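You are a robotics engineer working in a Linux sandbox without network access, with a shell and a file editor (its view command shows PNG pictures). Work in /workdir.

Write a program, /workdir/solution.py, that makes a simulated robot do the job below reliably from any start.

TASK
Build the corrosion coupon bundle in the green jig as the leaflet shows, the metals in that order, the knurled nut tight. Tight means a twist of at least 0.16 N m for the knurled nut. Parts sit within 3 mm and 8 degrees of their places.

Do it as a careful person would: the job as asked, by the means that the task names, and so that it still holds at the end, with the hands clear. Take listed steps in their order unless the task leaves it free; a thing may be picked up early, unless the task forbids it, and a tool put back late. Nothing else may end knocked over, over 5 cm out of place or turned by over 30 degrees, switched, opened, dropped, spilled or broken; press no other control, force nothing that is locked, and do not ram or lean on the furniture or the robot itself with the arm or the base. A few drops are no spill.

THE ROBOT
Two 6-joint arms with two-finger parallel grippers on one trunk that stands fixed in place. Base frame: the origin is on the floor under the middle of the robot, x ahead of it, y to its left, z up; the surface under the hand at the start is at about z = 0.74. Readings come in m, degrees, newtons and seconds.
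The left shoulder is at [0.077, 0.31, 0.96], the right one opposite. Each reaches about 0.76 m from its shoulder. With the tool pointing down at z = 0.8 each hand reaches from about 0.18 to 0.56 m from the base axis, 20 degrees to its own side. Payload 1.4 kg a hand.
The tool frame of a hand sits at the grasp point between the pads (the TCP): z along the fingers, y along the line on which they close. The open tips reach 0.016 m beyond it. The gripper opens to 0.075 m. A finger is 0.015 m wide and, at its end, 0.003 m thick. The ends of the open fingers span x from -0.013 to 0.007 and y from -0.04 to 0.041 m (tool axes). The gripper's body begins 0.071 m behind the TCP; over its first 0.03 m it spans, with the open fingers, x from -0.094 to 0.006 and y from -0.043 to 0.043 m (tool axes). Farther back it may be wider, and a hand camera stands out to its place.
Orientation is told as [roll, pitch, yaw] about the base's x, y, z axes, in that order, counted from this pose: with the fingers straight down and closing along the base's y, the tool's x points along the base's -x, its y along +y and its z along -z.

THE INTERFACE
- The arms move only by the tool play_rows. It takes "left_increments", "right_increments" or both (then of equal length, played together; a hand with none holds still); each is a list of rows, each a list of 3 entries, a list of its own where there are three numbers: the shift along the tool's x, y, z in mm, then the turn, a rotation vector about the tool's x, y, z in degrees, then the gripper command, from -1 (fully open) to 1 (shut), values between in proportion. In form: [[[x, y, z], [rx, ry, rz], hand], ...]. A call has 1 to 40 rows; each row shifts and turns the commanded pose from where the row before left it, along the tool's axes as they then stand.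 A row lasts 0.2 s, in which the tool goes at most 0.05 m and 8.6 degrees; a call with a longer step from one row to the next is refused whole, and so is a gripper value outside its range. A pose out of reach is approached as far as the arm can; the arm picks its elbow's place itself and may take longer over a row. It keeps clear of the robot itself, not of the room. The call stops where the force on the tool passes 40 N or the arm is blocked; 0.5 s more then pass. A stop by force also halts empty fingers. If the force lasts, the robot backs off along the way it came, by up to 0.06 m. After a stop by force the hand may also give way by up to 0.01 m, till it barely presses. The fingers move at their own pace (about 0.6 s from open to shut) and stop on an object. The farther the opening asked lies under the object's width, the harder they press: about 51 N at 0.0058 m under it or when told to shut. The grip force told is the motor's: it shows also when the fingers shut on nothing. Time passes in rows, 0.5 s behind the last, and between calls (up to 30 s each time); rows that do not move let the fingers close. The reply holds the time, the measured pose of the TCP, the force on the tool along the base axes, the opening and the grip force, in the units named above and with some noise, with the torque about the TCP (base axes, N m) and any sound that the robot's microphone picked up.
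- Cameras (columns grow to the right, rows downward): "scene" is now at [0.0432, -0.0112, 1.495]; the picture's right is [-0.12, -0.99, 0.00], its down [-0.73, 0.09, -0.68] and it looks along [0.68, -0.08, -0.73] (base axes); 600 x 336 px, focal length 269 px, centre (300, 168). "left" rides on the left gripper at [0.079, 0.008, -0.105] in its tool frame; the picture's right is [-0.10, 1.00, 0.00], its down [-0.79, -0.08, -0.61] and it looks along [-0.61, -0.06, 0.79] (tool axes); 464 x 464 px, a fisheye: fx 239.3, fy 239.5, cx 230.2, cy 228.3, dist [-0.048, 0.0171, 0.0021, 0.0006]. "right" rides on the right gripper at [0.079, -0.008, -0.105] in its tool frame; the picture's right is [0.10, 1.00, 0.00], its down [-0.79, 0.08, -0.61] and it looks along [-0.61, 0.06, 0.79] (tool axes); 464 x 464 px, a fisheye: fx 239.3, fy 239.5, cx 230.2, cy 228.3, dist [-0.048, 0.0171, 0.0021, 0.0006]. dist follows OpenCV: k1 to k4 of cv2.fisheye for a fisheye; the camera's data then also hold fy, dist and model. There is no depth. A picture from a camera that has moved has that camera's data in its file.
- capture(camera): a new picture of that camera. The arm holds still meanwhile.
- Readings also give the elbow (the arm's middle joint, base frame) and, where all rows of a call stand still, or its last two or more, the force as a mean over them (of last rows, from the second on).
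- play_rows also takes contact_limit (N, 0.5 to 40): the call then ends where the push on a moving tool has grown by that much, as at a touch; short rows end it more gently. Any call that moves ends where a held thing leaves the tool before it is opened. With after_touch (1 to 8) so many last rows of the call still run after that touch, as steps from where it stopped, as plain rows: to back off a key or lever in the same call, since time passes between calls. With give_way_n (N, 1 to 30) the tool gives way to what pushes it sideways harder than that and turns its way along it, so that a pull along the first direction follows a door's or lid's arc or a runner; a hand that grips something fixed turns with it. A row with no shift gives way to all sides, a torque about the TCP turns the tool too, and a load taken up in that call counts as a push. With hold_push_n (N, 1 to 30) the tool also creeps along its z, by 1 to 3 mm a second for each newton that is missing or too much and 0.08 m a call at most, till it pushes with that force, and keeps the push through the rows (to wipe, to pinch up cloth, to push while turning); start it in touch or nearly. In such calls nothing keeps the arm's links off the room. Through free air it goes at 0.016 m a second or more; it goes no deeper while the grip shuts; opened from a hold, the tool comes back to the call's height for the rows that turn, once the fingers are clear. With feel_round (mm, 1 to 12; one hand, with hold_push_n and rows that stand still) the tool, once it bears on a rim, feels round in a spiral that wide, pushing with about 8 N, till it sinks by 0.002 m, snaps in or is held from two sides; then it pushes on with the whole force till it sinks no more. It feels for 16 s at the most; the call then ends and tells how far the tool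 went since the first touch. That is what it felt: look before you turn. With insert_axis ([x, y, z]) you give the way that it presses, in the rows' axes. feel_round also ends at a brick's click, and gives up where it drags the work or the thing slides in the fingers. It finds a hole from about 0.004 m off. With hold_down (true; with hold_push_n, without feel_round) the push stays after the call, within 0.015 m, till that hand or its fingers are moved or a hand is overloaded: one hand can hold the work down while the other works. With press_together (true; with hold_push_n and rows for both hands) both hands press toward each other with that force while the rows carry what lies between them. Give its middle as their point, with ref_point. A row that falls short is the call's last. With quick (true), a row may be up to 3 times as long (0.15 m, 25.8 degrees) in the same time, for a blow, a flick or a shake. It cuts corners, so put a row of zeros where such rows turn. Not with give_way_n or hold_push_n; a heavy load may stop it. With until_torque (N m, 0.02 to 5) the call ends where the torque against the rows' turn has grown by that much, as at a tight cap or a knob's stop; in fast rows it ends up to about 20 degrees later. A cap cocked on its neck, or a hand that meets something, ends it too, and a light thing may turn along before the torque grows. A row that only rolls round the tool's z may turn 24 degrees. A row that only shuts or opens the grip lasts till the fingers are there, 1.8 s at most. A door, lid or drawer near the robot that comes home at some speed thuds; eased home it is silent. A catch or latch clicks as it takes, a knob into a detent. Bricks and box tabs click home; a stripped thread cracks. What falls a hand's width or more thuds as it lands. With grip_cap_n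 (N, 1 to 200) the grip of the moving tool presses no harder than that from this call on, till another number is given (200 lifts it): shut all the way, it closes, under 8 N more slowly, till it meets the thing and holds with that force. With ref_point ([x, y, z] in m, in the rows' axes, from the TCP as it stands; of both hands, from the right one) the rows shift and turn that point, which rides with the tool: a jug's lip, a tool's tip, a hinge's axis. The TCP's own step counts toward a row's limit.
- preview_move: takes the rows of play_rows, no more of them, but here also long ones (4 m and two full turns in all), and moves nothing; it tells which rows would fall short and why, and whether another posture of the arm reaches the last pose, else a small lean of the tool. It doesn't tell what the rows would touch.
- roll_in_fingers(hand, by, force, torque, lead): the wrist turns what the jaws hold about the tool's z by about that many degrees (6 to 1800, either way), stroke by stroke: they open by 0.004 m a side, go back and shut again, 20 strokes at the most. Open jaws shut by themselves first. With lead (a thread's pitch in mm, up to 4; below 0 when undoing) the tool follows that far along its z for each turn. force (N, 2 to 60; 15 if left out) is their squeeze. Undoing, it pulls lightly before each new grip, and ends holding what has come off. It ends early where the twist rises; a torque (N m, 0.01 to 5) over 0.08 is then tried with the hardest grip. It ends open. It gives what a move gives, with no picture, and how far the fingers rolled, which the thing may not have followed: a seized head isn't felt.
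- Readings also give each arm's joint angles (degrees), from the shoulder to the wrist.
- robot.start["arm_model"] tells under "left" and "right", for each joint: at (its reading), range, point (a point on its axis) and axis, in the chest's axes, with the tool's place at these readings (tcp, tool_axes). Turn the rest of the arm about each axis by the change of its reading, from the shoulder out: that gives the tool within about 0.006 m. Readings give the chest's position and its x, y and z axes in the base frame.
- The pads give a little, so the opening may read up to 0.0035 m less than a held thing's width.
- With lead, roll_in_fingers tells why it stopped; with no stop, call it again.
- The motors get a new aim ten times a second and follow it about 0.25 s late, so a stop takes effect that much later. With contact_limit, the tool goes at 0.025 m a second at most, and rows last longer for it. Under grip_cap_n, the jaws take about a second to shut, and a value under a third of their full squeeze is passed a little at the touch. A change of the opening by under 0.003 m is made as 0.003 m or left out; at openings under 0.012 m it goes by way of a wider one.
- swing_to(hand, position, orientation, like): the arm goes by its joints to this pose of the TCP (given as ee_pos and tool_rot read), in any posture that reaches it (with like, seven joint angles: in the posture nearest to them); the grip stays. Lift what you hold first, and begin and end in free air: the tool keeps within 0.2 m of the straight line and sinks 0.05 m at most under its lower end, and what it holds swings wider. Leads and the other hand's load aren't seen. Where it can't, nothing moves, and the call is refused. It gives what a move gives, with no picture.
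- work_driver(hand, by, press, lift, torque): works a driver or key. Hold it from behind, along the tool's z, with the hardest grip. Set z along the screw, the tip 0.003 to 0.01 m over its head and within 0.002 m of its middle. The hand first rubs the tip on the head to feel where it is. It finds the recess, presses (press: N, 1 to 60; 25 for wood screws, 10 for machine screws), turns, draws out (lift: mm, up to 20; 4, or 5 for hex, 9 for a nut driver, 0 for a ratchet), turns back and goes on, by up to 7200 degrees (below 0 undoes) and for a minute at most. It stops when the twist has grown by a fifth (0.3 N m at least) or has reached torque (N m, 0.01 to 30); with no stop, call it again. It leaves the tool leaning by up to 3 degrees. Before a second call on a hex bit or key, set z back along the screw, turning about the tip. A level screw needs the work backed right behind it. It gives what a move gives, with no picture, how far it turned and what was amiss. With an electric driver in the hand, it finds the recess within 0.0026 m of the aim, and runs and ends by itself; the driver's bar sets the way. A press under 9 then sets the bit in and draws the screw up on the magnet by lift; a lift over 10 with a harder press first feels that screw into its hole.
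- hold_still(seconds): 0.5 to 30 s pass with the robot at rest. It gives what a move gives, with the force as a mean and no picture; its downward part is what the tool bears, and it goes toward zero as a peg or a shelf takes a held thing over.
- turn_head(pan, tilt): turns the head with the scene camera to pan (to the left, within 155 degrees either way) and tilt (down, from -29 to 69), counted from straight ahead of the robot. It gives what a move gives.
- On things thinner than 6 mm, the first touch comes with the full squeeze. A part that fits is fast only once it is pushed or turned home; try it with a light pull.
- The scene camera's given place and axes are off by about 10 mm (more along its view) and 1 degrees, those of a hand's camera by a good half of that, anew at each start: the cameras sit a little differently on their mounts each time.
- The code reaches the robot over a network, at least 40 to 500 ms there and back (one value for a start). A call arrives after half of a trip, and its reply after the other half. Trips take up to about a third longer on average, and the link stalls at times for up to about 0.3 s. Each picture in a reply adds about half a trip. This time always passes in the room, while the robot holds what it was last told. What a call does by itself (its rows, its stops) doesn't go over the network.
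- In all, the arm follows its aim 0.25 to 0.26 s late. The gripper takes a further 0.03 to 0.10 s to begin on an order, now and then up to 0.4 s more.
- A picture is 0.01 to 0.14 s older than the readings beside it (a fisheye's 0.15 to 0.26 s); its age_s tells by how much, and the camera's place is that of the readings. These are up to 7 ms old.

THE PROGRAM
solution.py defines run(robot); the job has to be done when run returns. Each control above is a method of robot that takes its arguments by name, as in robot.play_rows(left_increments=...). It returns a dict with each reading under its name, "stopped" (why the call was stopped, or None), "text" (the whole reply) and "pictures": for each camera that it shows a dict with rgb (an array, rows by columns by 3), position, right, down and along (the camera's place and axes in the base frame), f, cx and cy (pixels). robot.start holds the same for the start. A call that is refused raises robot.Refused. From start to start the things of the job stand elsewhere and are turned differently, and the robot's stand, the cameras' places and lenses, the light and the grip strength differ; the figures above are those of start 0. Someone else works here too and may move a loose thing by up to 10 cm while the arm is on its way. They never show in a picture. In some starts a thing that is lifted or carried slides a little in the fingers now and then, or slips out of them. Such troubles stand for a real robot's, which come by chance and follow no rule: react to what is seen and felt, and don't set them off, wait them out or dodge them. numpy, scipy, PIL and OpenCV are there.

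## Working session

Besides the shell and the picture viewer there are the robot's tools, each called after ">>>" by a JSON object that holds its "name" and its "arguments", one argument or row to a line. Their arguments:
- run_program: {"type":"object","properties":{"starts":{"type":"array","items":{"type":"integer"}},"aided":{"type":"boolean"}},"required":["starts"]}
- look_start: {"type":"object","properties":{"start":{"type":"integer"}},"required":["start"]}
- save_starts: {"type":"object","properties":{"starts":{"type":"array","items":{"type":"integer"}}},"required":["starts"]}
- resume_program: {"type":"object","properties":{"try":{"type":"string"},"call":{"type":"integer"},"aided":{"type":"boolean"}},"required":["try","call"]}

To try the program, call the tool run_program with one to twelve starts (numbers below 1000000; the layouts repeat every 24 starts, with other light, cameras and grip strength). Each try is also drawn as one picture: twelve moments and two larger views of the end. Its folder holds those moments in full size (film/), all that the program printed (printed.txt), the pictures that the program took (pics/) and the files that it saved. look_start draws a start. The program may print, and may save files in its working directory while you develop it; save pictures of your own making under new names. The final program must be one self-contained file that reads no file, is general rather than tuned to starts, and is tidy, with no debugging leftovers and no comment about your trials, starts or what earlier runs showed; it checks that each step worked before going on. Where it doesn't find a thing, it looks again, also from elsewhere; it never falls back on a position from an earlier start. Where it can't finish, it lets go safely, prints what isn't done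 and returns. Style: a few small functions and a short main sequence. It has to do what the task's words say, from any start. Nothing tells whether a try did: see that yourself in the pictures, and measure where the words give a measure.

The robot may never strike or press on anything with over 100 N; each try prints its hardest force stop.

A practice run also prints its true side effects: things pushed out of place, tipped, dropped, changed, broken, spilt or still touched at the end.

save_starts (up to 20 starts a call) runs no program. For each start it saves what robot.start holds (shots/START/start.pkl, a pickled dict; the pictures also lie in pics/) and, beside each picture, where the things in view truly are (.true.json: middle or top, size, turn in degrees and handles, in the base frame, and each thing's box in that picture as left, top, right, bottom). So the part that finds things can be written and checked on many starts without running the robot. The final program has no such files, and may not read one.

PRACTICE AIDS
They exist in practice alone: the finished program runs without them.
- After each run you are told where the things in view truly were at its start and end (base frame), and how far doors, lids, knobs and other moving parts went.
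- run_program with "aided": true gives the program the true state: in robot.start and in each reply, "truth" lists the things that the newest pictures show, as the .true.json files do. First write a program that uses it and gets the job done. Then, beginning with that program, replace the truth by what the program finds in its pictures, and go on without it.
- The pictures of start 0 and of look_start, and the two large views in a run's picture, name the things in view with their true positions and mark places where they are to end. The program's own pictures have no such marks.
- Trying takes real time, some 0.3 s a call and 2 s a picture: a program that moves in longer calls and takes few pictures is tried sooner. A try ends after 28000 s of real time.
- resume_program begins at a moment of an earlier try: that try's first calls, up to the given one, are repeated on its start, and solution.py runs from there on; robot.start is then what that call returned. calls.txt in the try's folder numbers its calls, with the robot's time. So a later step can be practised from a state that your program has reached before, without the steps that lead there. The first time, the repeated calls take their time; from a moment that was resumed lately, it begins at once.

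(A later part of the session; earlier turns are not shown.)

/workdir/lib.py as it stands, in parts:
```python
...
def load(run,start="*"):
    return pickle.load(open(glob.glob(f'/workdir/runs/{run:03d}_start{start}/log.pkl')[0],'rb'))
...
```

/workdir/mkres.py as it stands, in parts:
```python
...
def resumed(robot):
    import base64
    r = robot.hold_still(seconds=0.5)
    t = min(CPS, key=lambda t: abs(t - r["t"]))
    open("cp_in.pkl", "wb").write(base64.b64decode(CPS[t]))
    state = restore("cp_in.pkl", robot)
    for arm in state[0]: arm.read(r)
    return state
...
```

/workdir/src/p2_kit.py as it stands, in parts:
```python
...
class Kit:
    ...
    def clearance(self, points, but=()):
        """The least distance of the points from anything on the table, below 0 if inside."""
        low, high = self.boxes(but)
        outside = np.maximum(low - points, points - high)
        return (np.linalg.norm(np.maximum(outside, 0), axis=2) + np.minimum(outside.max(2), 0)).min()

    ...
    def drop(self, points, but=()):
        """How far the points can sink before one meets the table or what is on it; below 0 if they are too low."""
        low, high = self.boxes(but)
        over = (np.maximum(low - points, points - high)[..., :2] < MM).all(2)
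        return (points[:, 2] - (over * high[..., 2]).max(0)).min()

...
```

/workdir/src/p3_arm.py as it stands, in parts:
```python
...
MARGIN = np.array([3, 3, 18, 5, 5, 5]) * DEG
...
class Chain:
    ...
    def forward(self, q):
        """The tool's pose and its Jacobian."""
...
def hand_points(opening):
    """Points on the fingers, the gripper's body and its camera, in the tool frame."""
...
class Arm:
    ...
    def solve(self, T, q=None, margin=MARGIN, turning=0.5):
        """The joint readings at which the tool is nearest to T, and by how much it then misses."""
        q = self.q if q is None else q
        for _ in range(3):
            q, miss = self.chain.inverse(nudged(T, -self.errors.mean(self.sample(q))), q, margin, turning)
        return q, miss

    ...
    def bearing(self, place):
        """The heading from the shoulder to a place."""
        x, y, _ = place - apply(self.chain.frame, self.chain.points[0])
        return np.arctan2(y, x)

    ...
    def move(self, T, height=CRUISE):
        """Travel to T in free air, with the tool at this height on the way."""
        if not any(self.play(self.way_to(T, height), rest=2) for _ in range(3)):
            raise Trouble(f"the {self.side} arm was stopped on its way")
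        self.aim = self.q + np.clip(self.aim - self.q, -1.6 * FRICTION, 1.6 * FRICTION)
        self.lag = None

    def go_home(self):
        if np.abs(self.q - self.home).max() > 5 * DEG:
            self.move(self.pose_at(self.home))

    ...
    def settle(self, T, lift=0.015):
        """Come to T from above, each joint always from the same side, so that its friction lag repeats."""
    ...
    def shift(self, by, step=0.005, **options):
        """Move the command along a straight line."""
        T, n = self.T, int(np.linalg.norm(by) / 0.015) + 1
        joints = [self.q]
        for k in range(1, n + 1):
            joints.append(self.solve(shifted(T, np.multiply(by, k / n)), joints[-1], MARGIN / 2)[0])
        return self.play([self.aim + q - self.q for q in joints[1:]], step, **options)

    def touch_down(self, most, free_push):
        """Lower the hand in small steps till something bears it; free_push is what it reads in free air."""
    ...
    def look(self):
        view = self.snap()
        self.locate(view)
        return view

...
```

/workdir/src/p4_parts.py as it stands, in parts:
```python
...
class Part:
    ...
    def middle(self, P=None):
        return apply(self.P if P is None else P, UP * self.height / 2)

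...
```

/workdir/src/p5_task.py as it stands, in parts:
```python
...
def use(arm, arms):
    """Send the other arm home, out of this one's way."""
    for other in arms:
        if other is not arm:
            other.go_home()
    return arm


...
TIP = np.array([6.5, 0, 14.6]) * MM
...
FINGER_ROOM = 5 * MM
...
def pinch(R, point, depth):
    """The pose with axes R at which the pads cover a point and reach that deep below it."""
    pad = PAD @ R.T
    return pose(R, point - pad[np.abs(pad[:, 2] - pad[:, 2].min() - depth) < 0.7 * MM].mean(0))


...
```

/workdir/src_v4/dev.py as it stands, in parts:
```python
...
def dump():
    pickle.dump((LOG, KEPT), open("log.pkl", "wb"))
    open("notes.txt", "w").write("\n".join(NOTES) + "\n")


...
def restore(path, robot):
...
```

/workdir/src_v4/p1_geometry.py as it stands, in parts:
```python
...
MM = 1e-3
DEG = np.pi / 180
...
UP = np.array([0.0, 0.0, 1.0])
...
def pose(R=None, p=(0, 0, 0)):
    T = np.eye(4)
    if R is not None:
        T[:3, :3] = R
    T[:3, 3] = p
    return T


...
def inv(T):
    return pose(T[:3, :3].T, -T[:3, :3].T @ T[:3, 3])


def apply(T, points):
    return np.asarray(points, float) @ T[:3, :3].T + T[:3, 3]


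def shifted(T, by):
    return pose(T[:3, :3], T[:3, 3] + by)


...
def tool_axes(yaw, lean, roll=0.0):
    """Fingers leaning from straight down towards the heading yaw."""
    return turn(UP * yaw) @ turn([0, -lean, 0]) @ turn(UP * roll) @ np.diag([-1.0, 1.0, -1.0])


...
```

```bash
cd /workdir && export OMP_NUM_THREADS=1 && cat > d1.py <<'E'
from lib import *
import sys
for d,cp in (('runs/025_start78',490),('runs/025_start83',340)):
    arms,kit,steps,w=restore(f'{d}/cp_{cp}.pkl',None)
    print(d,[(p.name,np.round(p.P[:3,3]/MM)) for p in kit.loose], len(kit.built))
    part=[p for p in kit.loose if isinstance(p,Spacer)][0]
    for arm in arms:
        point=part.middle()
        b=arm.bearing(point)
        print(arm.side,'bearing',b/DEG,'base',apply(inv(arm.chain.frame),point), 'dist', np.linalg.norm((point-apply(arm.chain.frame,arm.chain.points[0]))[:2]))
        for lean in (33,39,45,51,55,60,65):
            row=[]
            for off in (-45,-30,-15,0,15,30,45):
                R=tool_axes(b+off*DEG,lean*DEG); T=pinch(R,point,4*MM)
                miss=[arm.solve(T,arm.home,m)[1]/MM for m in (MARGIN,MARGIN/2)]
                pts=apply(T,hand_points(part.span+10*MM))
                below=kit.drop(apply(T, np.vstack([hand_points(part.span + 2 * spare) for spare in (0, FINGER_ROOM)])), [part])
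                row.append('%3.0f/%3.0f c%5.1f b%5.1f'%(*miss,kit.clearance(pts+UP*.004,[part])/MM,below/MM))
            print(lean,' | '.join(row))
E
python d1.py; grep -v -E "\] (fit|locate)" runs/025_start78/notes.txt | grep -E "PLAN|FERRY|TROUBLE"
```

```text
runs/025_start78 [('end plate', array([   6., -243.,   24.])), ('spacer', array([184.,  83.,  -0.])), ('knurled nut', array([ -58., -394.,   -0.]))] 12
left bearing -26.613716644078043 base [0.7 0.  0.7] dist 0.6797787698529703
33  97/ 83 c 76.9 b -0.8 |  84/ 69 c 58.3 b -0.8 |  77/ 60 c 46.1 b -0.8 |  74/ 58 c 40.5 b -0.8 |  77/ 61 c 39.5 b -0.8 |  85/ 70 c 26.2 b -0.8 |  91/ 84 c 20.4 b -0.8
39  82/ 67 c 63.9 b -0.9 |  66/ 50 c 43.2 b -0.9 |  46/ 39 c 30.9 b -0.9 |  43/ 36 c 26.4 b -0.9 |  47/ 40 c 23.5 b -0.9 |  58/ 51 c 21.4 b -0.9 |  76/ 69 c 16.0 b -0.9
45  59/ 52 c 53.2 b -0.9 |  38/ 31 c 30.9 b -0.9 |  26/ 19 c 14.5 b -0.9 |  22/ 15 c 11.7 b -0.9 |  27/ 20 c  9.6 b -0.9 |  40/ 33 c  6.2 b -0.9 |  62/ 55 c  6.2 b -0.9
51  45/ 38 c 47.2 b -0.9 |  22/ 15 c 20.7 b -0.9 |   7/  0 c -2.6 b -6.7 |   2/  0 c -3.2 b -7.4 |   8/  1 c -3.4 b -7.5 |  24/ 29 c -6.4 b-13.3 |  48/ 51 c -8.9 b-13.3
55  37/ 30 c 46.7 b -4.4 |  11/  8 c 19.5 b -4.4 |   0/  0 c -2.7 b-18.4 |   0/  0 c -6.4 b-18.4 |   0/  0 c -6.4 b-18.4 |  13/  6 c -6.4 b-24.4 |  40/ 43 c -9.7 b-24.4
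60  27/ 20 c 46.4 b-19.2 |   0/  0 c 18.7 b-19.2 |   0/  0 c -3.4 b-33.2 |   0/  0 c -6.1 b-33.2 |   0/  0 c -6.1 b-33.2 |   2/  0 c -6.4 b-39.2 |  41/ 34 c -8.7 b-39.2
65  19/ 22 c 47.1 b-33.8 |   0/  0 c 20.5 b-33.8 |   0/  0 c  3.5 b-42.6 |   0/  0 c -5.5 b-47.8 |   0/  0 c -5.5 b-47.8 |   0/  0 c -5.5 b-53.8 |  33/ 15 c -4.1 b-53.8
right bearing 25.657343897637666 base [0.7 0.  0.7] dist 0.6823124384960074
33  87/ 80 c 39.0 b -0.8 |  81/ 66 c 37.7 b -0.8 |  72/ 57 c 18.7 b -0.8 |  70/ 55 c 18.7 b -0.8 |  73/ 58 c 33.2 b -0.8 |  82/ 67 c 55.4 b -0.8 |  96/ 89 c 78.2 b -0.8
39  72/261 c 22.3 b -0.9 |  54/262 c 22.8 b -0.9 |  44/263 c 14.1 b -0.9 |  40/ 33 c 14.3 b -0.9 |  53/ 37 c 26.5 b -0.9 |  64/ 48 c 41.5 b -0.9 |  82/ 67 c 70.7 b -0.9
45 265/261 c  8.5 b -0.9 | 267/264 c  8.8 b -0.9 |  24/ 16 c  6.3 b -0.9 |  19/ 12 c  6.6 b -0.9 |  24/268 c  9.3 b -0.9 |  38/ 31 c 31.7 b -0.9 |  67/ 53 c 65.2 b -0.9
51 265/ 36 c -3.4 b -7.5 |  20/ 19 c -3.4 b -7.5 |   5/  0 c -8.9 b-13.3 |   0/  0 c -8.9 b-13.2 |   6/  0 c  1.4 b -0.9 |  21/254 c 26.3 b -0.9 |  46/ 39 c 62.2 b -0.9
55  35/ 35 c -6.4 b-18.4 |   9/  2 c -6.4 b-18.4 |   0/  0 c -9.7 b-24.4 |   0/  0 c -9.7 b-24.4 |   0/  0 c -0.6 b -8.4 |  11/ 75 c 25.4 b -4.4 |  38/ 31 c 61.4 b -4.4
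60  25/ 26 c -6.1 b-33.2 |   0/  0 c -6.1 b-33.2 |   0/  0 c -8.7 b-39.2 |   0/  0 c -8.7 b-39.2 |   0/  0 c -0.4 b-23.2 |   0/  0 c 28.3 b-19.2 |  29/ 22 c 60.1 b-19.2
65  20/166 c -5.5 b-47.8 |   0/  0 c -5.5 b-47.8 |   0/  0 c -3.9 b-53.8 |   0/  0 c -2.9 b-53.8 |   0/  0 c  0.4 b-37.8 |   0/  0 c 26.4 b-33.8 |  21/ 20 c 53.0 b-33.8
runs/025_start83 [('end plate', array([   6., -243.,   24.])), ('spacer', array([189., 138.,  -0.])), ('knurled nut', array([-148., -289.,    1.]))] 12
left bearing -18.123833216265265 base [0.7 0.1 0.7] dist 0.6897019073330464
33  85/ 78 c 67.4 b -0.6 |  71/ 64 c 52.5 b -0.6 |  63/ 56 c 44.1 b -0.6 |  60/ 53 c 40.8 b -0.6 |  63/ 56 c 40.0 b -0.6 |  72/ 65 c 40.4 b -0.6 |  86/259 c 42.2 b -0.6
39  70/ 63 c 56.3 b -0.7 |  53/259 c 36.2 b -0.7 |  43/261 c 29.3 b -0.7 |  40/262 c 26.3 b -0.7 |  43/261 c 23.7 b -0.7 |  54/259 c 24.3 b -0.7 |  71/258 c 27.5 b -0.7
45  56/257 c 47.1 b -0.7 |  36/262 c 20.6 b -0.7 | 184/145 c 13.5 b -0.7 | 130/ 63 c 11.9 b -0.7 | 183/144 c 10.2 b -0.7 | 266/263 c 10.1 b -0.7 | 263/258 c 10.2 b -0.7
51 262/258 c 41.7 b -0.7 | 144/ 85 c  7.5 b -0.7 |   0/  0 c -2.7 b -6.8 |   0/  0 c -3.1 b -7.2 |   0/  0 c -3.1 b -7.2 | 143/  5 c -3.1 b -7.2 | 263/260 c -1.8 b -7.0
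55 263/260 c 41.1 b -4.3 |   2/  0 c  0.1 b -8.1 |   0/  0 c -6.2 b-18.3 |   0/  0 c -6.2 b-18.3 |   0/  0 c -6.2 b-18.3 |   1/  0 c -6.2 b-18.3 | 265/261 c -0.4 b-17.9
60 223/204 c 43.2 b-19.0 |   0/  0 c  2.9 b-22.6 |   0/  0 c -6.3 b-33.0 |   0/  0 c -6.3 b-33.0 |   0/  0 c -6.3 b-33.0 |   0/  0 c -6.3 b-33.0 | 221/ 15 c  2.2 b-31.7
65 122/  3 c 41.1 b-33.6 |   0/  0 c  2.2 b-37.6 |   0/  0 c  0.2 b-47.6 |   0/  0 c -5.7 b-47.6 |   0/  0 c -5.7 b-47.6 |   0/  0 c -5.7 b-47.6 |  10/ 51 c -1.8 b-46.1
right bearing 30.264249288315717 base [0.7 0.1 0.7] dist 0.7647629174982568
33 128/279 c 40.5 b -0.6 | 114/275 c 40.6 b -0.6 | 105/273 c 40.2 b -0.6 | 101/273 c 43.2 b -0.6 | 104/273 c 47.6 b -0.6 | 119/274 c 65.1 b -0.6 | 132/276 c 85.8 b -0.6
39 280/275 c 26.4 b -0.7 | 277/272 c 24.4 b -0.7 | 276/271 c 23.9 b -0.7 | 275/270 c 27.3 b -0.7 | 275/270 c 31.2 b -0.7 | 275/270 c 49.1 b -0.7 | 277/272 c 75.2 b -0.7
45 277/ 91 c 11.7 b -0.7 | 275/ 70 c 11.2 b -0.7 | 275/ 57 c 10.7 b -0.7 | 274/ 52 c  9.8 b -0.7 | 273/269 c 16.9 b -0.7 | 273/268 c 34.2 b -0.7 | 274/269 c 66.6 b -0.7
51  85/ 89 c -3.1 b -7.2 |  61/ 65 c -3.1 b -7.2 |  46/ 50 c -3.1 b -7.2 |  41/ 44 c  2.5 b -0.7 | 274/ 47 c 13.6 b -0.7 | 272/268 c 23.9 b -0.7 | 271/267 c 62.0 b -0.7
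55  77/ 81 c -6.2 b-18.3 |  52/ 56 c -6.2 b-18.3 |  47/ 40 c -6.2 b-18.3 |  40/ 33 c  1.8 b -4.3 | 275/ 36 c 13.0 b -4.3 | 272/ 49 c 22.7 b -4.3 | 270/266 c 61.5 b -4.3
60  79/ 72 c -6.3 b-33.0 |  52/ 45 c -6.3 b-33.0 |  35/ 16 c -6.3 b-33.0 | 201/164 c  1.3 b-19.0 |  31/247 c 12.7 b-19.0 |  45/ 38 c 22.4 b-19.0 | 268/ 62 c 61.5 b-19.0
65  71/ 53 c -5.7 b-47.6 |  31/274 c -5.7 b-47.6 |  13/  5 c -5.7 b-47.6 |   6/  0 c  6.6 b-33.6 | 133/ 63 c 14.8 b-33.6 | 273/271 c 23.5 b-33.6 |  61/ 53 c 61.8 b-33.6
[42] PLAN tie rod [   6. -125.    3.] right 10 lean/yaw/end [ 6. 15. 75.] 6 False
[71] PLAN end plate [   6. -185.   24.] right 118 lean/yaw/end [ 9. 90.  0.] 51 False
[127] PLAN spacer [-101.2   18.5    0.6] right 12 lean/yaw/end [ 9. 45.  0.] 14 True
[164] FERRY copper coupon [  6. 235.  24.] left 106 lean/yaw/end [  6. -90.   0.] 51 False
[185] PLAN copper coupon [-127.7   84.1    0. ] right 15 lean/yaw/end [ 9. -0.  0.] 51 True
[211] PLAN spacer [  87.1 -115.8   -0.2] right 17 lean/yaw/end [15. 15.  0.] 14 True
[237] FERRY lead coupon [  6. 119.  24.] left 111 lean/yaw/end [ 12. -90.   0.] 51 False
[258] PLAN lead coupon [-128.4   84.     0. ] right 15 lean/yaw/end [ 9.  -2.3  0. ] 51 True
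[285] PLAN spacer [-155.2  265.8    0.9] right 20 lean/yaw/end [18. 60.  0.] 14 True
[310] FERRY brass coupon [  6. 351.  24.] left 107 lean/yaw/end [  6. -90.   0.] 51 False
[329] PLAN brass coupon [-124.8   84.7    0. ] right 15 lean/yaw/end [ 9.  -0.6  0. ] 51 True
[349] PLAN spacer [111.3   4.3   0.1] right 34 lean/yaw/end [30. 45.  0.] 14 True
[374] FERRY iron coupon [  6. 177.  24.] left 105 lean/yaw/end [  6. -90.   0.] 51 False
[391] PLAN iron coupon [-127.1   86.2    0. ] right 15 lean/yaw/end [ 9.  -0.1  0. ] 51 True
[422] PLAN spacer [109.1 313.6  -0. ] left 36 lean/yaw/end [ 30. -15. -45.] 14 True
[449] FERRY aluminium coupon [  6. 293.  24.] left 106 lean/yaw/end [  6. -90.   0.] 51 False
[467] PLAN aluminium coupon [-126.6   84.2    0. ] right 15 lean/yaw/end [9.  0.1 0. ] 51 True
[532] TROUBLE no spacer was found where the fingers can take it
```

View /workdir/runs/025_start78/film.png

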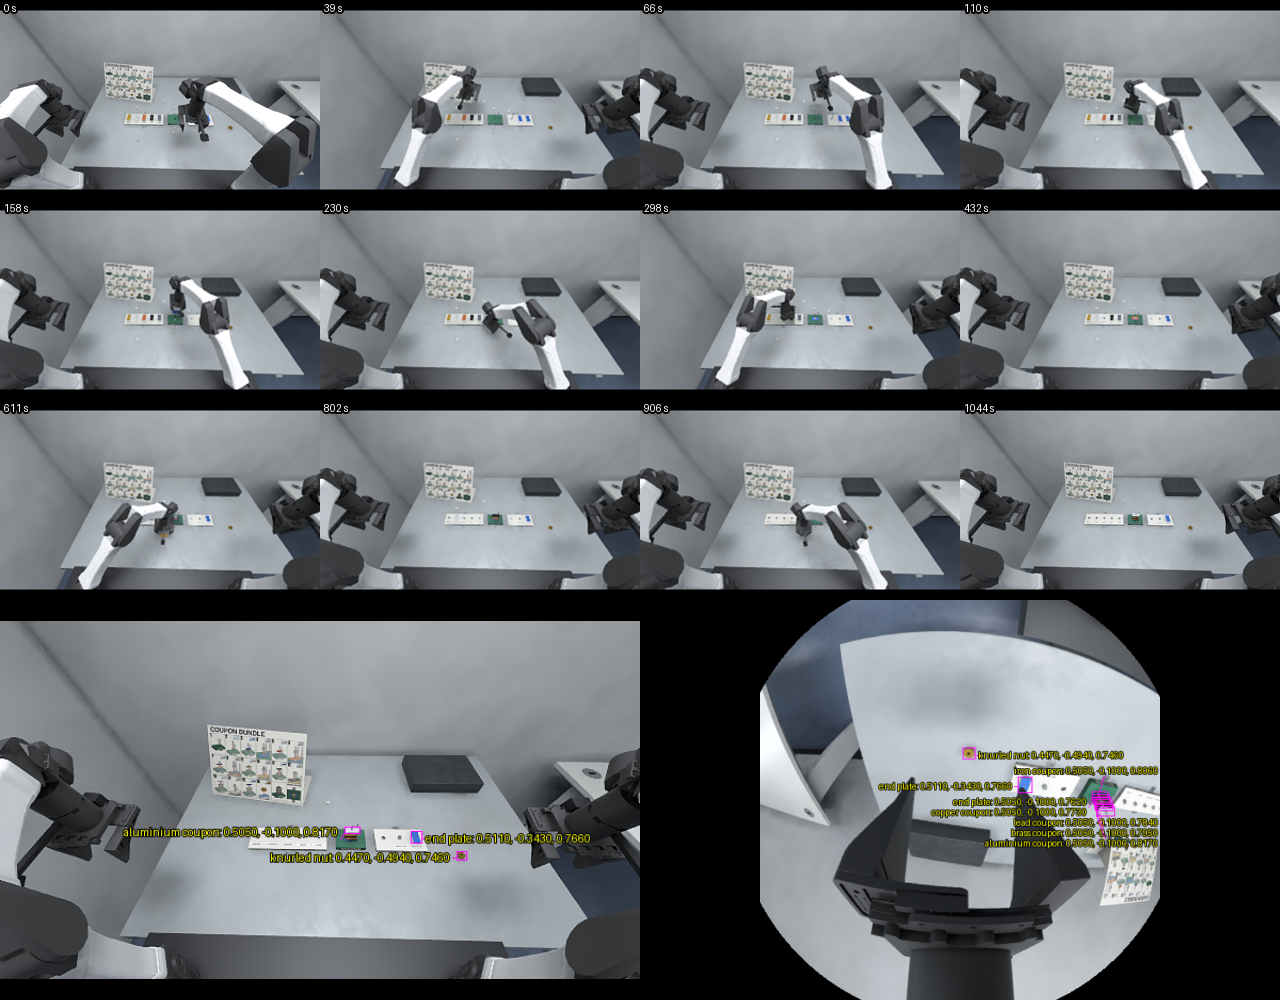

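```bash
cd /workdir && export OMP_NUM_THREADS=1 && ls; ls shots | wc -l; cat far.py; python - <<'E'
import json,glob,numpy as np
for s in range(24):
    T={}
    for f in glob.glob(f'shots/{s}/pics/*.true.json')+glob.glob(f'shots/{s}/*.true.json'):
        j=json.load(open(f))
        for t in (j if isinstance(j,list) else j.get('things',j)):
            T[tuple(t.get('centre',t.get('top')))]=t['name']
    rod=[c for c,n in T.items() if n=='tie rod']
    print(s,'jig',round(rod[0][1]+.125,3) if rod else None,[(n[:3],round(c[0]*1000),round(c[1]*1000)) for c,n in T.items() if 'spacer' in n or 'nut' in n])
E
```

```text
__pycache__
ba.pkl
ba.py
build.py
c1.py
cam.py
d1.py
dc.py
de.py
de2.py
de3.py
drops.py
dropset.pkl
dropset.py
dv.py
dv2.py
dv3.py
e1.py
e2.py
e3.py
ecommon.py
ed.py
ev.py
ex.py
far.py
fing.py
fing2.py
inject.py
kin.py
lag.pkl
lagdata.py
leaf.py
lib.py
mk.py
mkres.py
mont.py
n1.py
n2.py
n3.py
n4.py
ncommon.py
nonut.py
pics
q1.py
q2.py
reach.py
runs
seat.py
shots
show.py
solution.py
src
src_v1
src_v2
src_v3
src_v4
st1.py
st2.py
start0
t1.py
t10.py
t11.py
t12.py
t2.py
t3.py
t4.py
t5.py
t6.py
t7.py
t8.py
t9.py
tp.py
tr.py
und.py
v
zoom.py
24
from lib import *
arms,kit,steps,w=restore('runs/022_start61/cp_939.pkl',None)
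nut=[p for p in kit.loose if isinstance(p,Nut)][0]; arm=arms[1]
print(nut.P[:3,3]/MM, apply(inv(arm.chain.frame),nut.P[:3,3])/MM)
b=arm.bearing(nut.P[:3,3]); print('bearing',b/DEG)
arm.chain.low[2]=0
for lean in range(42,60,2):
    R=tool_axes(b,lean*DEG); T=pinch(R,nut.P[:3,3]+UP*8.5*MM,4*MM)
    out=[]
    for up in (0,0.015,0.05):
        q,miss=arm.solve(shifted(T,UP*up),arm.home,MARGIN/9); out.append((round(miss/MM,1),round(q[2]/DEG)))
    print(lean,out,q/DEG,'cam z',round((T@arm.mount)[2,3]/MM,1), apply(T,TIP)/MM)
log=load(22,61)[0]
print(log[0][2]['arm_model']['right']['range'])
0 jig -0.05 [('spa', 444, -380), ('spa', 420, -276), ('spa', 409, -2), ('knu', 591, -136)]
1 jig 0.0 [('spa', 521, -468), ('spa', 427, -85), ('spa', 410, 12), ('knu', 398, -284)]
2 jig 0.0 [('spa', 341, 343), ('spa', 351, 106), ('spa', 518, 469), ('knu', 378, -162)]
3 jig 0.05 [('spa', 463, 112), ('spa', 365, -243), ('spa', 415, 22), ('spa', 363, 63), ('spa', 390, 235), ('knu', 300, -190)]
4 jig 0.05 [('spa', 428, 100), ('spa', 413, -262), ('spa', 425, 329), ('knu', 572, -11)]
5 jig -0.1 [('spa', 496, -428), ('spa', 393, -82), ('spa', 370, 69), ('knu', 525, -491)]
6 jig -0.1 [('spa', 350, 166), ('spa', 403, -82), ('knu', 447, -494)]
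7 jig -0.05 [('spa', 389, -443), ('spa', 596, 314), ('spa', 399, -111), ('spa', 327, 145), ('knu', 613, -146)]
8 jig -0.15 [('spa', 438, -217), ('spa', 398, -221), ('knu', 470, -595)]
9 jig -0.1 [('spa', 429, 307), ('knu', 324, -216)]
10 jig 0.0 [('spa', 456, 437), ('spa', 414, 100), ('knu', 665, -93)]
11 jig -0.05 [('spa', 407, -445), ('spa', 361, 288), ('knu', 357, -339)]
12 jig -0.1 [('spa', 398, 142), ('spa', 381, 223), ('knu', 406, -88)]
13 jig -0.1 [('spa', 444, -156), ('spa', 316, 190), ('spa', 421, 267), ('knu', 779, -332)]
14 jig -0.1 [('spa', 385, -356), ('spa', 398, 121), ('knu', 636, -244)]
15 jig -0.1 [('spa', 380, -370), ('spa', 451, -472), ('spa', 464, 319), ('knu', 422, -156)]
16 jig 0.0 [('spa', 462, -318), ('spa', 548, -376), ('spa', 508, -439), ('spa', 431, 47), ('knu', 721, -224)]
17 jig -0.05 [('spa', 402, -436), ('spa', 334, -23), ('knu', 597, -285)]
18 jig -0.1 [('spa', 374, -198), ('spa', 456, -41), ('spa', 410, 173), ('knu', 362, -292)]
19 jig -0.15 [('spa', 469, -82), ('spa', 406, -103), ('spa', 373, 220), ('knu', 631, -273)]
20 jig -0.05 [('spa', 660, -429), ('spa', 611, -44), ('spa', 412, -87), ('spa', 579, -14), ('knu', 403, -453)]
21 jig 0.0 [('spa', 337, -206), ('spa', 365, -30), ('spa', 340, 329), ('spa', 410, 171), ('knu', 600, -140)]
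22 jig 0.0 [('spa', 397, -27), ('spa', 571, 407), ('spa', 349, 237), ('knu', 610, -259)]
23 jig -0.15 [('spa', 433, -423), ('spa', 337, -67), ('knu', 440, -577)]
```

```bash
cd /workdir && export OMP_NUM_THREADS=1 && cat > d2.py <<'E'
from lib import *
import re,os
best={}
for d in sorted(glob.glob('runs/*_start*')):
    s=int(d.split('start')[1]); cps=sorted(glob.glob(d+'/cp_*.pkl'),key=lambda f:int(re.findall(r'cp_(\d+)',f)[0]))
    if not cps or int(re.findall(r'cp_(\d+)',cps[0])[0])>60: continue
    try: arms,kit,steps,w=restore(cps[0],None)
    except Exception as e: continue
    best[s%24]=(cps[0],[(p.name[:3],*np.round(apply(inv(arms[0].chain.frame),p.P[:3,3])[:2]/MM).astype(int).tolist()) for p in kit.loose if isinstance(p,Ring)])
for k in sorted(best): print(k,*best[k])
pickle.dump(best,open('firstcp.pkl','wb'))
E
python d2.py; ls runs | awk -F_ '{print $1}' | uniq -c | tr '\n' ' '
```

```text
      1 003       1 004       1 005       1 006       1 007       6 008       1 009       1 010       1 011       1 012       4 013       1 014       1 015       1 016       1 017      12 018       8 019       4 020       8 021       6 022       1 023       1 024      12 025 Traceback (most recent call last):
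  File "/workdir/d2.py", line 5, in <module>
    s=int(d.split('start')[1]); cps=sorted(glob.glob(d+'/cp_*.pkl'),key=lambda f:int(re.findall(r'cp_(\d+)',f)[0]))
                                    ~~~~~~^^^^^^^^^^^^^^^^^^^^^^^^^^^^^^^^^^^^^^^^^^^^^^^^^^^^^^^^^^^^^^^^^^^^^^^^^
  File "/workdir/d2.py", line 5, in <lambda>
    s=int(d.split('start')[1]); cps=sorted(glob.glob(d+'/cp_*.pkl'),key=lambda f:int(re.findall(r'cp_(\d+)',f)[0]))
                                                                                     ~~~~~~~~~~~~~~~~~~~~~~~~~^^^
IndexError: list index out of range
```

```bash
cd /workdir && export OMP_NUM_THREADS=1 && sed -i "s#glob.glob(d+'/cp_\*.pkl')#glob.glob(d+'/cp_[0-9]*.pkl')#" d2.py && python d2.py
```

```text
0 runs/020_start0/cp_30.pkl [('spa', 403, -8), ('spa', 625, -61), ('spa', 667, 157), ('knu', 586, -139), ('spa', 417, -282), ('spa', 442, -385), ('spa', 598, -462)]
1 runs/025_start73/cp_42.pkl [('spa', 430, -5), ('spa', 448, -103), ('spa', 613, 314), ('spa', 653, -9), ('spa', 655, -89), ('spa', 544, -486), ('knu', 419, -301)]
2 runs/022_start50/cp_42.pkl [('spa', 339, 348), ('spa', 352, 109), ('spa', 516, 475), ('spa', 588, 57), ('knu', 381, -158), ('spa', 570, -339), ('spa', 654, -279)]
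3 runs/025_start75/cp_42.pkl [('spa', 350, 71), ('spa', 376, 244), ('spa', 402, 31), ('spa', 450, 122), ('spa', 355, -234), ('spa', 648, -157), ('knu', 289, -182)]
4 runs/020_start4/cp_30.pkl [('spa', 433, 316), ('spa', 435, 86), ('spa', 655, -65), ('spa', 647, 151), ('spa', 647, 200), ('knu', 577, -27), ('spa', 417, -277)]
5 runs/018_start5/cp_30.pkl [('spa', 387, 62), ('spa', 411, -88), ('spa', 606, -40), ('spa', 614, -264), ('spa', 515, -434), ('spa', 799, -329), ('knu', 546, -496)]
6 runs/025_start78/cp_42.pkl [('spa', 330, 182), ('spa', 387, -65), ('spa', 593, 233), ('spa', 599, -76), ('spa', 672, 3), ('knu', 435, -477), ('spa', 577, -197)]
7 runs/018_start7/cp_30.pkl [('spa', 324, 145), ('spa', 399, -112), ('spa', 592, 316), ('spa', 622, -86), ('knu', 612, -144), ('spa', 590, -190), ('spa', 391, -443)]
8 runs/025_start80/cp_42.pkl [('spa', 399, -214), ('spa', 438, -210), ('spa', 636, -71), ('spa', 530, -220), ('spa', 666, -169), ('spa', 590, -191), ('knu', 468, -588)]
9 runs/025_start81/cp_42.pkl [('spa', 432, 309), ('spa', 500, 349), ('spa', 639, -4), ('spa', 667, -189), ('knu', 325, -212), ('spa', 634, -386), ('spa', 684, -246)]
10 runs/018_start10/cp_30.pkl [('spa', 423, 100), ('spa', 632, -2), ('spa', 642, 84), ('spa', 631, -116), ('knu', 673, -93), ('spa', 466, 439), ('spa', 632, -259)]
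11 runs/025_start83/cp_42.pkl [('spa', 383, 289), ('spa', 670, 373), ('spa', 717, 91), ('spa', 436, -445), ('knu', 384, -339), ('spa', 587, -358), ('spa', 706, -352)]
12 runs/025_start84/cp_42.pkl [('spa', 391, 203), ('spa', 407, 121), ('spa', 654, 97), ('knu', 412, -109), ('spa', 619, -156), ('spa', 623, -208), ('spa', 668, -468)]
13 runs/025_start85/cp_42.pkl [('spa', 309, 186), ('spa', 414, 263), ('spa', 436, -161), ('spa', 584, 281), ('spa', 578, -58), ('spa', 503, -178), ('knu', 769, -338)]
14 runs/025_start86/cp_42.pkl [('spa', 409, 121), ('spa', 614, 26), ('spa', 598, 184), ('spa', 396, -356), ('spa', 633, -200), ('knu', 647, -244), ('spa', 595, -404)]
15 runs/025_start87/cp_42.pkl [('spa', 459, 304), ('spa', 590, -163), ('spa', 644, -126), ('spa', 645, -92), ('knu', 438, -173), ('spa', 405, -389), ('spa', 480, -487)]
16 runs/018_start16/cp_30.pkl [('spa', 425, 43), ('spa', 607, 15), ('spa', 610, 115), ('spa', 459, -322), ('spa', 546, -378), ('knu', 717, -226), ('spa', 506, -442)]
17 runs/025_start89/cp_42.pkl [('spa', 328, -40), ('spa', 655, 79), ('spa', 675, -34), ('spa', 624, -73), ('spa', 635, 176), ('spa', 398, -451), ('knu', 592, -300)]
18 runs/018_start18/cp_30.pkl [('spa', 421, 159), ('spa', 470, -54), ('spa', 641, -12), ('spa', 720, -49), ('spa', 391, -213), ('spa', 675, -335), ('knu', 380, -307)]
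19 runs/020_start19/cp_30.pkl [('spa', 392, 219), ('spa', 424, -106), ('spa', 488, -84), ('spa', 659, -42), ('knu', 649, -275), ('spa', 636, -184), ('spa', 640, -543)]
20 runs/025_start92/cp_42.pkl [('spa', 425, -96), ('spa', 591, -22), ('spa', 623, -51), ('spa', 696, -114), ('spa', 664, 213), ('spa', 676, -436), ('knu', 420, -463)]
23 runs/018_start23/cp_30.pkl [('spa', 359, -65), ('spa', 636, 80), ('spa', 656, 129), ('spa', 636, -90), ('spa', 655, -385), ('spa', 459, -419), ('knu', 468, -573)]
```

```bash
cd /workdir && export OMP_NUM_THREADS=1 && grep -h -E "FERRY (spacer|knurled)" runs/018_start*/notes.txt runs/019*/notes.txt runs/02*/notes.txt | awk '{print}' | sort -k5 | head -0; for d in runs/018_start5 runs/018_start18 runs/018_start16 runs/025_start85 runs/025_start92 runs/025_start89 runs/025_start81; do echo $d; grep -E "FERRY (spacer|knurled)|TROUBLE|BROKEN" -A7 $d/notes.txt | grep -E "FERRY|TROUBLE|hover|gripped|BROKEN" | cut -c1-200; done; python - <<'E'
from lib import *
log=load(25,83)[0]
m=log[0][2]['arm_model']['left']
print(np.array(m['range'])); print(np.array(m['point'])*1000, np.array(m['tcp'])*1000, m['at'])
E
```

```text
runs/018_start5
[192] BROKEN OFF stopped in row 6 (right hand): the held thing left the tool; the commanded pose is now the measured one [-115.3   95.8  153.4] [39.2 40.6 68.4 64.5 94.4 44. ]
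[238] TROUBLE no lead coupon was found
runs/018_start18
[338] FERRY spacer [122.7  98.5   0. ] left 59 [ 42. -15.]
[454] TROUBLE no iron coupon was found
runs/018_start16
[414] FERRY knurled nut [ 215.8 -224.8   -0. ] right 48 [48.  0.]
[418] hover [ 0.9  2.7 -2.8 -7.   5.9  3.4]
[457] TROUBLE dev stop
runs/025_start85
[501] FERRY knurled nut [ 273.1 -232.6   -0.5] right 64 lean/yaw/end [55. -0.  0.] 26 True
[505] hover [  0.8  -2.8   2.7  -1.5 -18.2  -4.9]
[642] BROKEN OFF stopped in row 11 (right hand): the torque grew by the amount asked; the commanded pose is now the measured one [  0.8  -3.3 112.8] [23.7 47.2 65.5 51.5 92.8 19.5]
runs/025_start92
[342] FERRY spacer [178.  -57.7  -0.4] right 33 lean/yaw/end [39. 15.  0.] 14 True
[347] hover [  5.1   0.6   0.7   3.7 -12.6  -6.1]
[537] BROKEN OFF stopped in row 4 (right hand): the torque grew by the amount asked; the commanded pose is now the measured one [  0.6  -4.2 111. ] [ 29.6  54.   53.1  57.9  81.7 -28.1]
runs/025_start89
[238] BROKEN OFF stopped in row 5 (left hand): the held thing left the tool; the commanded pose is now the measured one [  9.3 347.1 148.5] [ -3.4  43.2  65.4  71.5  64.6 -93.3]
[311] TROUBLE no brass coupon was found where the fingers can take it
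runs/025_start81
[300] FERRY spacer [-75.7 407.    0.5] left 0 lean/yaw/end [6. 0. 0.] 14 True
[370] FERRY spacer [ -7.8 446.3   0. ] left 1 lean/yaw/end [6. 0. 0.] 14 True
[461] FERRY spacer [132.4  94.2  -0.2] right 38 lean/yaw/end [42. -0.  0.] 14 True
[465] hover [-2.8 -1.4 -0.5 -5.2 -0.7 -5.9]
[676] BROKEN OFF stopped in row 16 (right hand): the torque grew by the amount asked; the commanded pose is now the measured one [ -4.1   1.7 114.2] [ 24.8  47.1  64.9  56.6 100.2  56.9]
[[-148.  173.]
 [ -88.  118.]
 [   0.    0.]
 [   2.  175.]
 [ -88.   88.]
 [   2.  178.]
 [-118.  118.]]
[[ 60.  300.  -40.9]
 [ 76.4 311.4   0. ]
 [ 76.4 311.4   0. ]
 [ 93.7 323.4 263.2]
 [300.5 467.4 274.2]
 [333.1 490.1 200.4]
 [300.7 467.8 164.9]] [256.6 468.5  33.9] [-34.84, 4.56, 0.0, 96.69, 78.52, 90.39, -34.31]
```

```bash
cd /workdir && export OMP_NUM_THREADS=1 && python - <<'E'
from lib import *
log=load(25,85)[0]
for n in range(501,516):
    name,k,r=log[n]
    if 'right_joint angles' in r: print(n,name,r['right_joint angles'],r['right_ee_pos'],r['right_contact_force'])
E
grep -E "^\[50[0-9]\]|^\[51[0-5]\]" runs/025_start85/notes.txt | cut -c1-170; grep -rh "as far as" runs/*/notes.txt | head -5 | cut -c1-500; cat reach.py | head -40
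```

```text
502 play_rows [-3.4, 74.4, 0.0, 39.8, 5.0, 86.7, -1.5] [0.7698, -0.3343, 0.8298] [-0.1, 0.2, 2.2]
504 play_rows [-3.8, 84.1, 0.0, 29.2, 7.0, 86.0, -2.3] [0.7754, -0.3379, 0.7863] [-7.0, 0.9, 1.4]
506 play_rows [-3.7, 83.3, 0.0, 30.6, 6.7, 85.9, -2.3] [0.7737, -0.3354, 0.7866] [-9.7, 0.5, 2.4]
508 play_rows [-3.6, 85.1, 0.0, 30.1, 6.4, 85.9, -2.3] [0.7711, -0.3347, 0.7703] [-4.5, 0.8, 1.5]
509 play_rows [-3.5, 84.9, 0.0, 30.9, 5.8, 86.2, -2.3] [0.7703, -0.3345, 0.7683] [5.1, 0.9, 3.2]
510 play_rows [-3.5, 84.9, 0.0, 31.0, 5.5, 86.3, -2.3] [0.7706, -0.3346, 0.7681] [2.3, -0.3, 3.2]
511 play_rows [-3.6, 84.9, 0.0, 31.1, 5.4, 86.3, -2.3] [0.7704, -0.3356, 0.767] [-10.1, 0.5, 6.0]
512 play_rows [-3.6, 85.0, 0.0, 31.1, 4.9, 86.4, -2.2] [0.7715, -0.3359, 0.7674] [-8.0, 0.3, 4.3]
514 play_rows [-3.7, 82.1, 0.0, 33.2, 6.6, 86.4, -2.2] [0.7682, -0.3366, 0.7813] [10.1, -1.6, -3.0]
515 play_rows [59.4, 30.3, 0.0, 125.3, -13.8, 132.7, 44.3] [0.3507, 0.0144, 0.7992] [-0.2, 0.2, 1.4]
[501] locate 0 0.81 [-0.   0.2 -0.6  0.1  0.9  1. ] [1.6 1.8 1.8] [0.4 0.1 0.1]
[501] fit end plate 0.66 [-0.4 -0.4  0.   0.8  1.2 -3.7]
[501] SEATED end plate 0.66 true-est end p [-1.4 -0.4  0.5] tilt 0
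[501] CHECKPOINT 941
[501] FERRY knurled nut [ 273.1 -232.6   -0.5] right 64 lean/yaw/end [55. -0.  0.] 26 True
[503] fit knurled nut 0.98 [ 2.9 -4.7 -0.8 -0.   0.  -0. ]
[503] fit knurled nut 0.98 [ 3.   0.2 -0.8 -0.1  0.  -0. ]
[503] fit knurled nut 0.98 [ 2.4  0.1 -0.9 -0.1  0.  -0. ]
[503] fit knurled nut 0.98 [ 3.3  0.3 -0.8 -0.1  0.1 -0. ]
[505] fit knurled nut 0.53 [ 2.5  1.  -0.4 -0.   0.  -0. ]
[505] hover [  0.8  -2.8   2.7  -1.5 -18.2  -4.9]
[507] fit knurled nut 0.53 [ 0.  -0.1 -0.6 -0.  -0.  -0. ]
[507] hover [ -0.9  -0.4   3.6  -0.5 -12.8  -0.1]
[512] gripped 24.7 4.3 [ 277.2 -237.5   -1.7] [ 278.3 -236.4   -2.2]
right hand out of reach, approached as far as the arm can: row 18 (row 18: the arm would meet the robot's body; short by 0.008 m and 0.0 degrees)
right hand out of reach, approached as far as the arm can: row 7 (row 7: the arm would meet the robot's body; short by 0.008 m and 0.0 degrees)
right hand out of reach, approached as far as the arm can: row 7 (row 7: the arm would meet the robot's body; short by 0.01 m and 0.0 degrees)
right hand out of reach, approached as far as the arm can: row 15 (row 15: the arm would meet the robot's body; short by 0.007 m and 0.0 degrees)
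right hand out of reach, approached as far as the arm can: row 7 (row 7: the arm would meet the robot's body; short by 0.01 m and 0.0 degrees)
from kin import *
st=pickle.load(open('shots/0/start.pkl','rb'))
K={s:Kin(st,s) for s in['left','right']}
def need(side,tip,yaw):
    for lean in range(0,80,2):
        R=rpy(0,-lean,yaw); p=np.array(tip)-R[:,2]*0.012
        q,e=K[side].ik(p,R)
        if e<1e-4 and q[2]>np.radians(32) and q[3]<np.radians(84) and abs(q[5])<np.radians(112): return lean
    return -1
for side,yaws in [('left',[0,-30,-45,-60,-90,-120]),('right',[0,30,60,90,120])]:
    for y in [-0.15,-0.1,-0.05,0,0.05]:
        print(side,y,{yaw:(need(side,[.505,y,.835],yaw),need(side,[.505,y,.865],yaw)) for yaw in yaws})
for y in [-0.031,0.069,0.169,0.3,0.4]: print('left rack',y,{yaw:need('left',[.511,y,.79],yaw) for yaw in[0,-90,90]})
for y in [-0.135,-0.235,-0.343]: print('right rack',y,{yaw:need('right',[.511,y,.79],yaw) for yaw in[0,-90,90]})
for p in [(.779,-.332),(.72,-.224),(.665,-.093),(.47,-.595),(.3,-.19),(.66,-.43),(.68,0.0)]:
    az=np.degrees(np.arctan2(p[1]+.3,p[0]-.06)); print(p,need('right',[*p,.744],az),need('right',[*p,.79],az))
```

```bash
cd /workdir && export OMP_NUM_THREADS=1 && python - <<'E'
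from lib import *
arms,kit,steps,w=restore('runs/025_start85/cp_501.pkl',None)
arm=arms[1]; ch=arm.chain
sh=apply(ch.frame,ch.points[0]); print(sh)
from scipy.optimize import least_squares
for lean in (45,48,51,53,55,58,62,66,70):
    row=[]
    for el in (40,31,25,20,15,10):
        def f(x):
            q=np.array([0,x[0],el*DEG,x[1],np.pi/2,0]); T=ch.forward(q)[0]
            return [np.arctan2(-T[2,0],-T[2,2])-lean*DEG, apply(T,TIP)[2]]
        x=least_squares(f,[1.4,0.1]).x; q=np.array([0,x[0],el*DEG,x[1],np.pi/2,0]); T=ch.forward(q)[0]
        row.append(round(np.linalg.norm((apply(T,TIP)-sh)[:2])/MM,1))
    print(lean,row,'cam low',apply(T,hand_points(.02))[np.linalg.norm(hand_points(.02),axis=1)>.05][:,2].min()/MM)
E
cat cam.py | head -40
```

```text
[-0.4 -0.2  0.2]
45 [np.float64(667.3), np.float64(674.9), np.float64(678.3), np.float64(680.0), np.float64(680.7), np.float64(680.5)] cam low 21.282274411620357
48 [np.float64(678.3), np.float64(685.9), np.float64(689.2), np.float64(691.0), np.float64(691.7), np.float64(691.5)] cam low 14.106893518193967
51 [np.float64(688.7), np.float64(696.3), np.float64(699.7), np.float64(701.4), np.float64(702.1), np.float64(701.9)] cam low 6.89284662076964
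53 [np.float64(695.3), np.float64(702.9), np.float64(706.3), np.float64(708.0), np.float64(708.7), np.float64(708.5)] cam low 1.943063612905806
55 [np.float64(701.5), np.float64(709.2), np.float64(712.6), np.float64(714.3), np.float64(715.0), np.float64(714.8)] cam low -3.976323220737241
58 [np.float64(710.4), np.float64(718.1), np.float64(721.4), np.float64(723.1), np.float64(723.9), np.float64(723.6)] cam low -12.844067626988684
62 [np.float64(721.0), np.float64(728.7), np.float64(732.1), np.float64(733.8), np.float64(734.5), np.float64(734.3)] cam low -24.608775569599125
66 [np.float64(730.1), np.float64(737.9), np.float64(741.2), np.float64(743.0), np.float64(743.7), np.float64(743.5)] cam low -36.25359201639003
70 [np.float64(737.7), np.float64(745.5), np.float64(748.8), np.float64(750.6), np.float64(751.3), np.float64(751.1)] cam low -47.72178259215629
import numpy as np, cv2, json, pickle
from scipy.spatial.transform import Rotation as Rot
from scipy.ndimage import map_coordinates
class Cam:
    def __init__(s,pic):
        s.rgb=pic['rgb']; s.p=np.array(pic['position'],float)
        s.R=Rot.from_matrix(np.array([pic['right'],pic['down'],pic['along']]).T).as_matrix()
        s.f=np.array([pic['f'],pic.get('fy',pic['f'])]); s.c=np.array([pic['cx'],pic['cy']]); s.k=np.array(pic['dist']) if 'dist' in pic else None
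    def pc(s,X):
        if s.k is None: return X[...,:2]/X[...,2:]*s.f+s.c
        r=np.hypot(X[...,0],X[...,1])+1e-12; t=np.arctan2(r,X[...,2]); t2=t*t
        d=t*(1+t2*(s.k[0]+t2*(s.k[1]+t2*(s.k[2]+t2*s.k[3]))))
        return X[...,:2]*(d/r)[...,None]*s.f+s.c
    def proj(s,X): return s.pc((np.asarray(X,float)-s.p)@s.R)
    def rayc(s,uv):
        m=(np.asarray(uv,float)-s.c)/s.f
        if s.k is None:
            v=np.concatenate([m,np.ones(m.shape[:-1]+(1,))],-1); return v/np.linalg.norm(v,axis=-1,keepdims=True)
        d=np.linalg.norm(m,axis=-1)+1e-12; t=d.copy()
        for _ in range(8):
            t2=t*t; t=d/(1+t2*(s.k[0]+t2*(s.k[1]+t2*(s.k[2]+t2*s.k[3]))))
        return np.concatenate([m*(np.sin(t)/d)[...,None],np.cos(t)[...,None]],-1)
    def ray(s,uv): return s.rayc(uv)@s.R.T
    def onz(s,uv,z):
        r=s.ray(uv); return s.p+r*((z-s.p[2])/r[...,2])[...,None]
def loadpic(f):
    c=json.load(open(f[:-3]+'json')); c['rgb']=cv2.imread(f)[...,::-1].copy(); return c
```

```bash
cd /workdir && export OMP_NUM_THREADS=1 && python - <<'E'
from lib import *
import os
for d in sorted(glob.glob('runs/*_start*')):
    s=int(d.split('start')[1])
    if s%24 not in (5,13,11,6,18,16) or not os.path.exists(d+'/log.pkl'): continue
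    try: log=pickle.load(open(d+'/log.pkl','rb'))[0]
    except Exception: continue
    far={(t['name'][:3],tuple(t['centre'][:2])) for l in log[:60] if isinstance(l[2],dict) for t in l[2].get('truth') or [] if t['centre'][0]>0.67 and t['name'][:3] in ('spa','knu')}
    print(d,s%24,far)
E
cat mkres.py; cat build.py
```

```text
runs/008_start13 13 set()
runs/008_start18 18 set()
runs/018_start13 13 {('knu', (0.779, -0.332))}
runs/018_start16 16 {('knu', (0.721, -0.224))}
runs/018_start18 18 {('spa', (0.707, -0.04))}
runs/018_start5 5 {('spa', (0.781, -0.325))}
runs/019_start29 5 {('spa', (0.781, -0.325))}
runs/020_start13 13 {('knu', (0.779, -0.332))}
runs/021_start54 6 {('spa', (0.69, -0.017))}
runs/021_start61 13 {('knu', (0.779, -0.332))}
runs/022_start54 6 {('spa', (0.695, -0.014)), ('spa', (0.692, -0.016)), ('spa', (0.69, -0.017))}
runs/022_start61 13 {('knu', (0.779, -0.332))}
runs/023_start61 13 {('knu', (0.779, -0.332))}
runs/024_start61 13 {('knu', (0.779, -0.332))}
runs/025_start78 6 {('spa', (0.69, -0.017))}
runs/025_start83 11 {('spa', (0.694, 0.088)), ('spa', (0.679, -0.355))}
runs/025_start85 13 {('knu', (0.779, -0.332))}
import sys,base64,glob,subprocess,pickle
# mkres.py extra.py  RUN_START:CALL ... ; embeds checkpoints, chosen by the robot's time
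cps={}
for a in sys.argv[2:]:
    run,call=a.split(':'); r,s=run.split('_')
    d=f'runs/{int(r):03d}_start{s}'
    log=pickle.load(open(d+'/log.pkl','rb'))[0]
    t=[l[2]['t'] for l in log[:int(call)+1] if 't' in l[2]][-1]
    cps[t]=base64.b64encode(open(f'{d}/cp_{call}.pkl','rb').read()).decode()
open('/tmp/cps.py','w').write('\nCPS=%r\n'%cps+'''
def resumed(robot):
    import base64
    r = robot.hold_still(seconds=0.5)
    t = min(CPS, key=lambda t: abs(t - r["t"]))
    open("cp_in.pkl", "wb").write(base64.b64decode(CPS[t]))
    state = restore("cp_in.pkl", robot)
    for arm in state[0]: arm.read(r)
    return state
''')
subprocess.run(['python','build.py','dev','/tmp/cps.py',sys.argv[1]])
import sys,glob,re
# build.py final | build.py dev [extra.py]
parts=''.join(open(f).read() for f in sorted(glob.glob('/workdir/src/p*.py')))
if sys.argv[1]=='final':
    parts=''.join(l for l in parts.splitlines(True) if '#DEV' not in l)
else:
    parts+=open('/workdir/src/dev.py').read()+''.join(open(f).read() for f in sys.argv[2:])+'\nrun = recorded(run)\n'
open('/workdir/solution.py','w').write(parts)
compile(parts,'solution.py','exec'); print(len(parts.splitlines()),'lines')
```

```bash
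cd /workdir && export OMP_NUM_THREADS=1 && cp -r src src_v5 && cat > lean_t.py <<'E'

def run(robot):
    arms, kit, steps, wanted = resumed(robot)
    arm = use(arms[1], arms)
    arm.opening = 0.024
    pts = hand_points(0.024); back = np.linalg.norm(pts, axis=1) > 0.05
    for lean in (46, 52, 55, 58, 62):
        R = tool_axes(-5 * DEG, lean * DEG)
        T = pose(R, np.array([0.07, -0.37, 0]) - R @ TIP)
        low = min(0, apply(T, pts)[:, 2].min())
        arm.move(shifted(T, UP * (0.04 - low)))
        arm.look()
        arm.settle(shifted(T, UP * (0.012 - low)))
        arm.look()
        free = arm.push
        hit = arm.touch_down(0.044, free)
        arm.look()
        A = arm.T
        print("lean", lean, round(np.degrees(np.arctan2(-A[2, 0], -A[2, 2])), 1), "hit", hit, "push", free, arm.push, "moment", arm.reply["right_moment"], "tip z", round(apply(A, TIP)[2] / MM, 1), "cam z", round(apply(A, pts[back])[:, 2].min() / MM, 1))
        arm.shift(UP * 0.04, 0.02)
    arm.go_home()
E
python mkres.py lean_t.py 25_85:42
```

```text
1784 lines
```

>>> {"name": "resume_program", "arguments": {
  "try": "025_start85",
  "call": 42,
  "aided": true
}}

```text
start 85: the program ran to its end; ended at 153 s after 63 calls; force stops 0; side effects: none; picture: runs/026_start85/film.png
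truly, at the start (base frame, m): tie rod middle [0.511, -0.225, 0.79], turned -90.0 degrees; end plate middle [0.511, -0.285, 0.766], turned 0.0 degrees; copper coupon middle [0.511, 0.135, 0.766], turned 0.0 degrees; lead coupon middle [0.511, 0.019, 0.766], turned 0.0 degrees; spacer middle [0.444, -0.156, 0.744], turned 104.0 degrees; brass coupon middle [0.511, 0.251, 0.766], turned 0.0 degrees; spacer middle [0.316, 0.19, 0.744], turned -173.0 degrees; iron coupon middle [0.511, 0.077, 0.766], turned 0.0 degrees; spacer middle [0.421, 0.267, 0.744], turned 157.0 degrees; aluminium coupon middle [0.511, 0.193, 0.766], turned 0.0 degrees; end plate middle [0.511, -0.343, 0.766], turned 0.0 degrees; knurled nut middle [0.779, -0.332, 0.746], turned -2.0 degrees
truly, at the end (base frame, m): tie rod middle [0.511, -0.225, 0.79], turned -90.0 degrees; end plate middle [0.511, -0.285, 0.766], turned 0.0 degrees; copper coupon middle [0.511, 0.135, 0.766], turned 0.0 degrees; lead coupon middle [0.511, 0.019, 0.766], turned 0.0 degrees; spacer middle [0.444, -0.156, 0.744], turned 104.0 degrees; brass coupon middle [0.511, 0.251, 0.766], turned 0.0 degrees; spacer middle [0.316, 0.19, 0.744], turned -173.0 degrees; iron coupon middle [0.511, 0.077, 0.766], turned 0.0 degrees; spacer middle [0.421, 0.267, 0.744], turned 157.0 degrees; aluminium coupon middle [0.511, 0.193, 0.766], turned 0.0 degrees; end plate middle [0.511, -0.343, 0.766], turned 0.0 degrees; knurled nut middle [0.779, -0.332, 0.746], turned -2.0 degrees
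lean 46 45.8 hit True push 2.2 6.3 moment [-0.03, 0.11, 0.03] tip z 0.9 cam z 20.2
lean 52 51.9 hit True push 2.2 7.8 moment [-0.09, 0.12, -0.01] tip z 0.7 cam z 5.3
lean 55 54.9 hit True push 2.8 6.5 moment [-0.08, 0.1, 0.05] tip z 1.0 cam z -2.9
lean 58 57.9 hit True push 2.9 8.2 moment [0.15, 1.17, 0.11] tip z 11.4 cam z -1.9
lean 62 61.7 hit True push 2.4 5.7 moment [0.07, 0.67, 0.09] tip z 23.0 cam z -0.7
calls 64 real s 49 cpu 3
```

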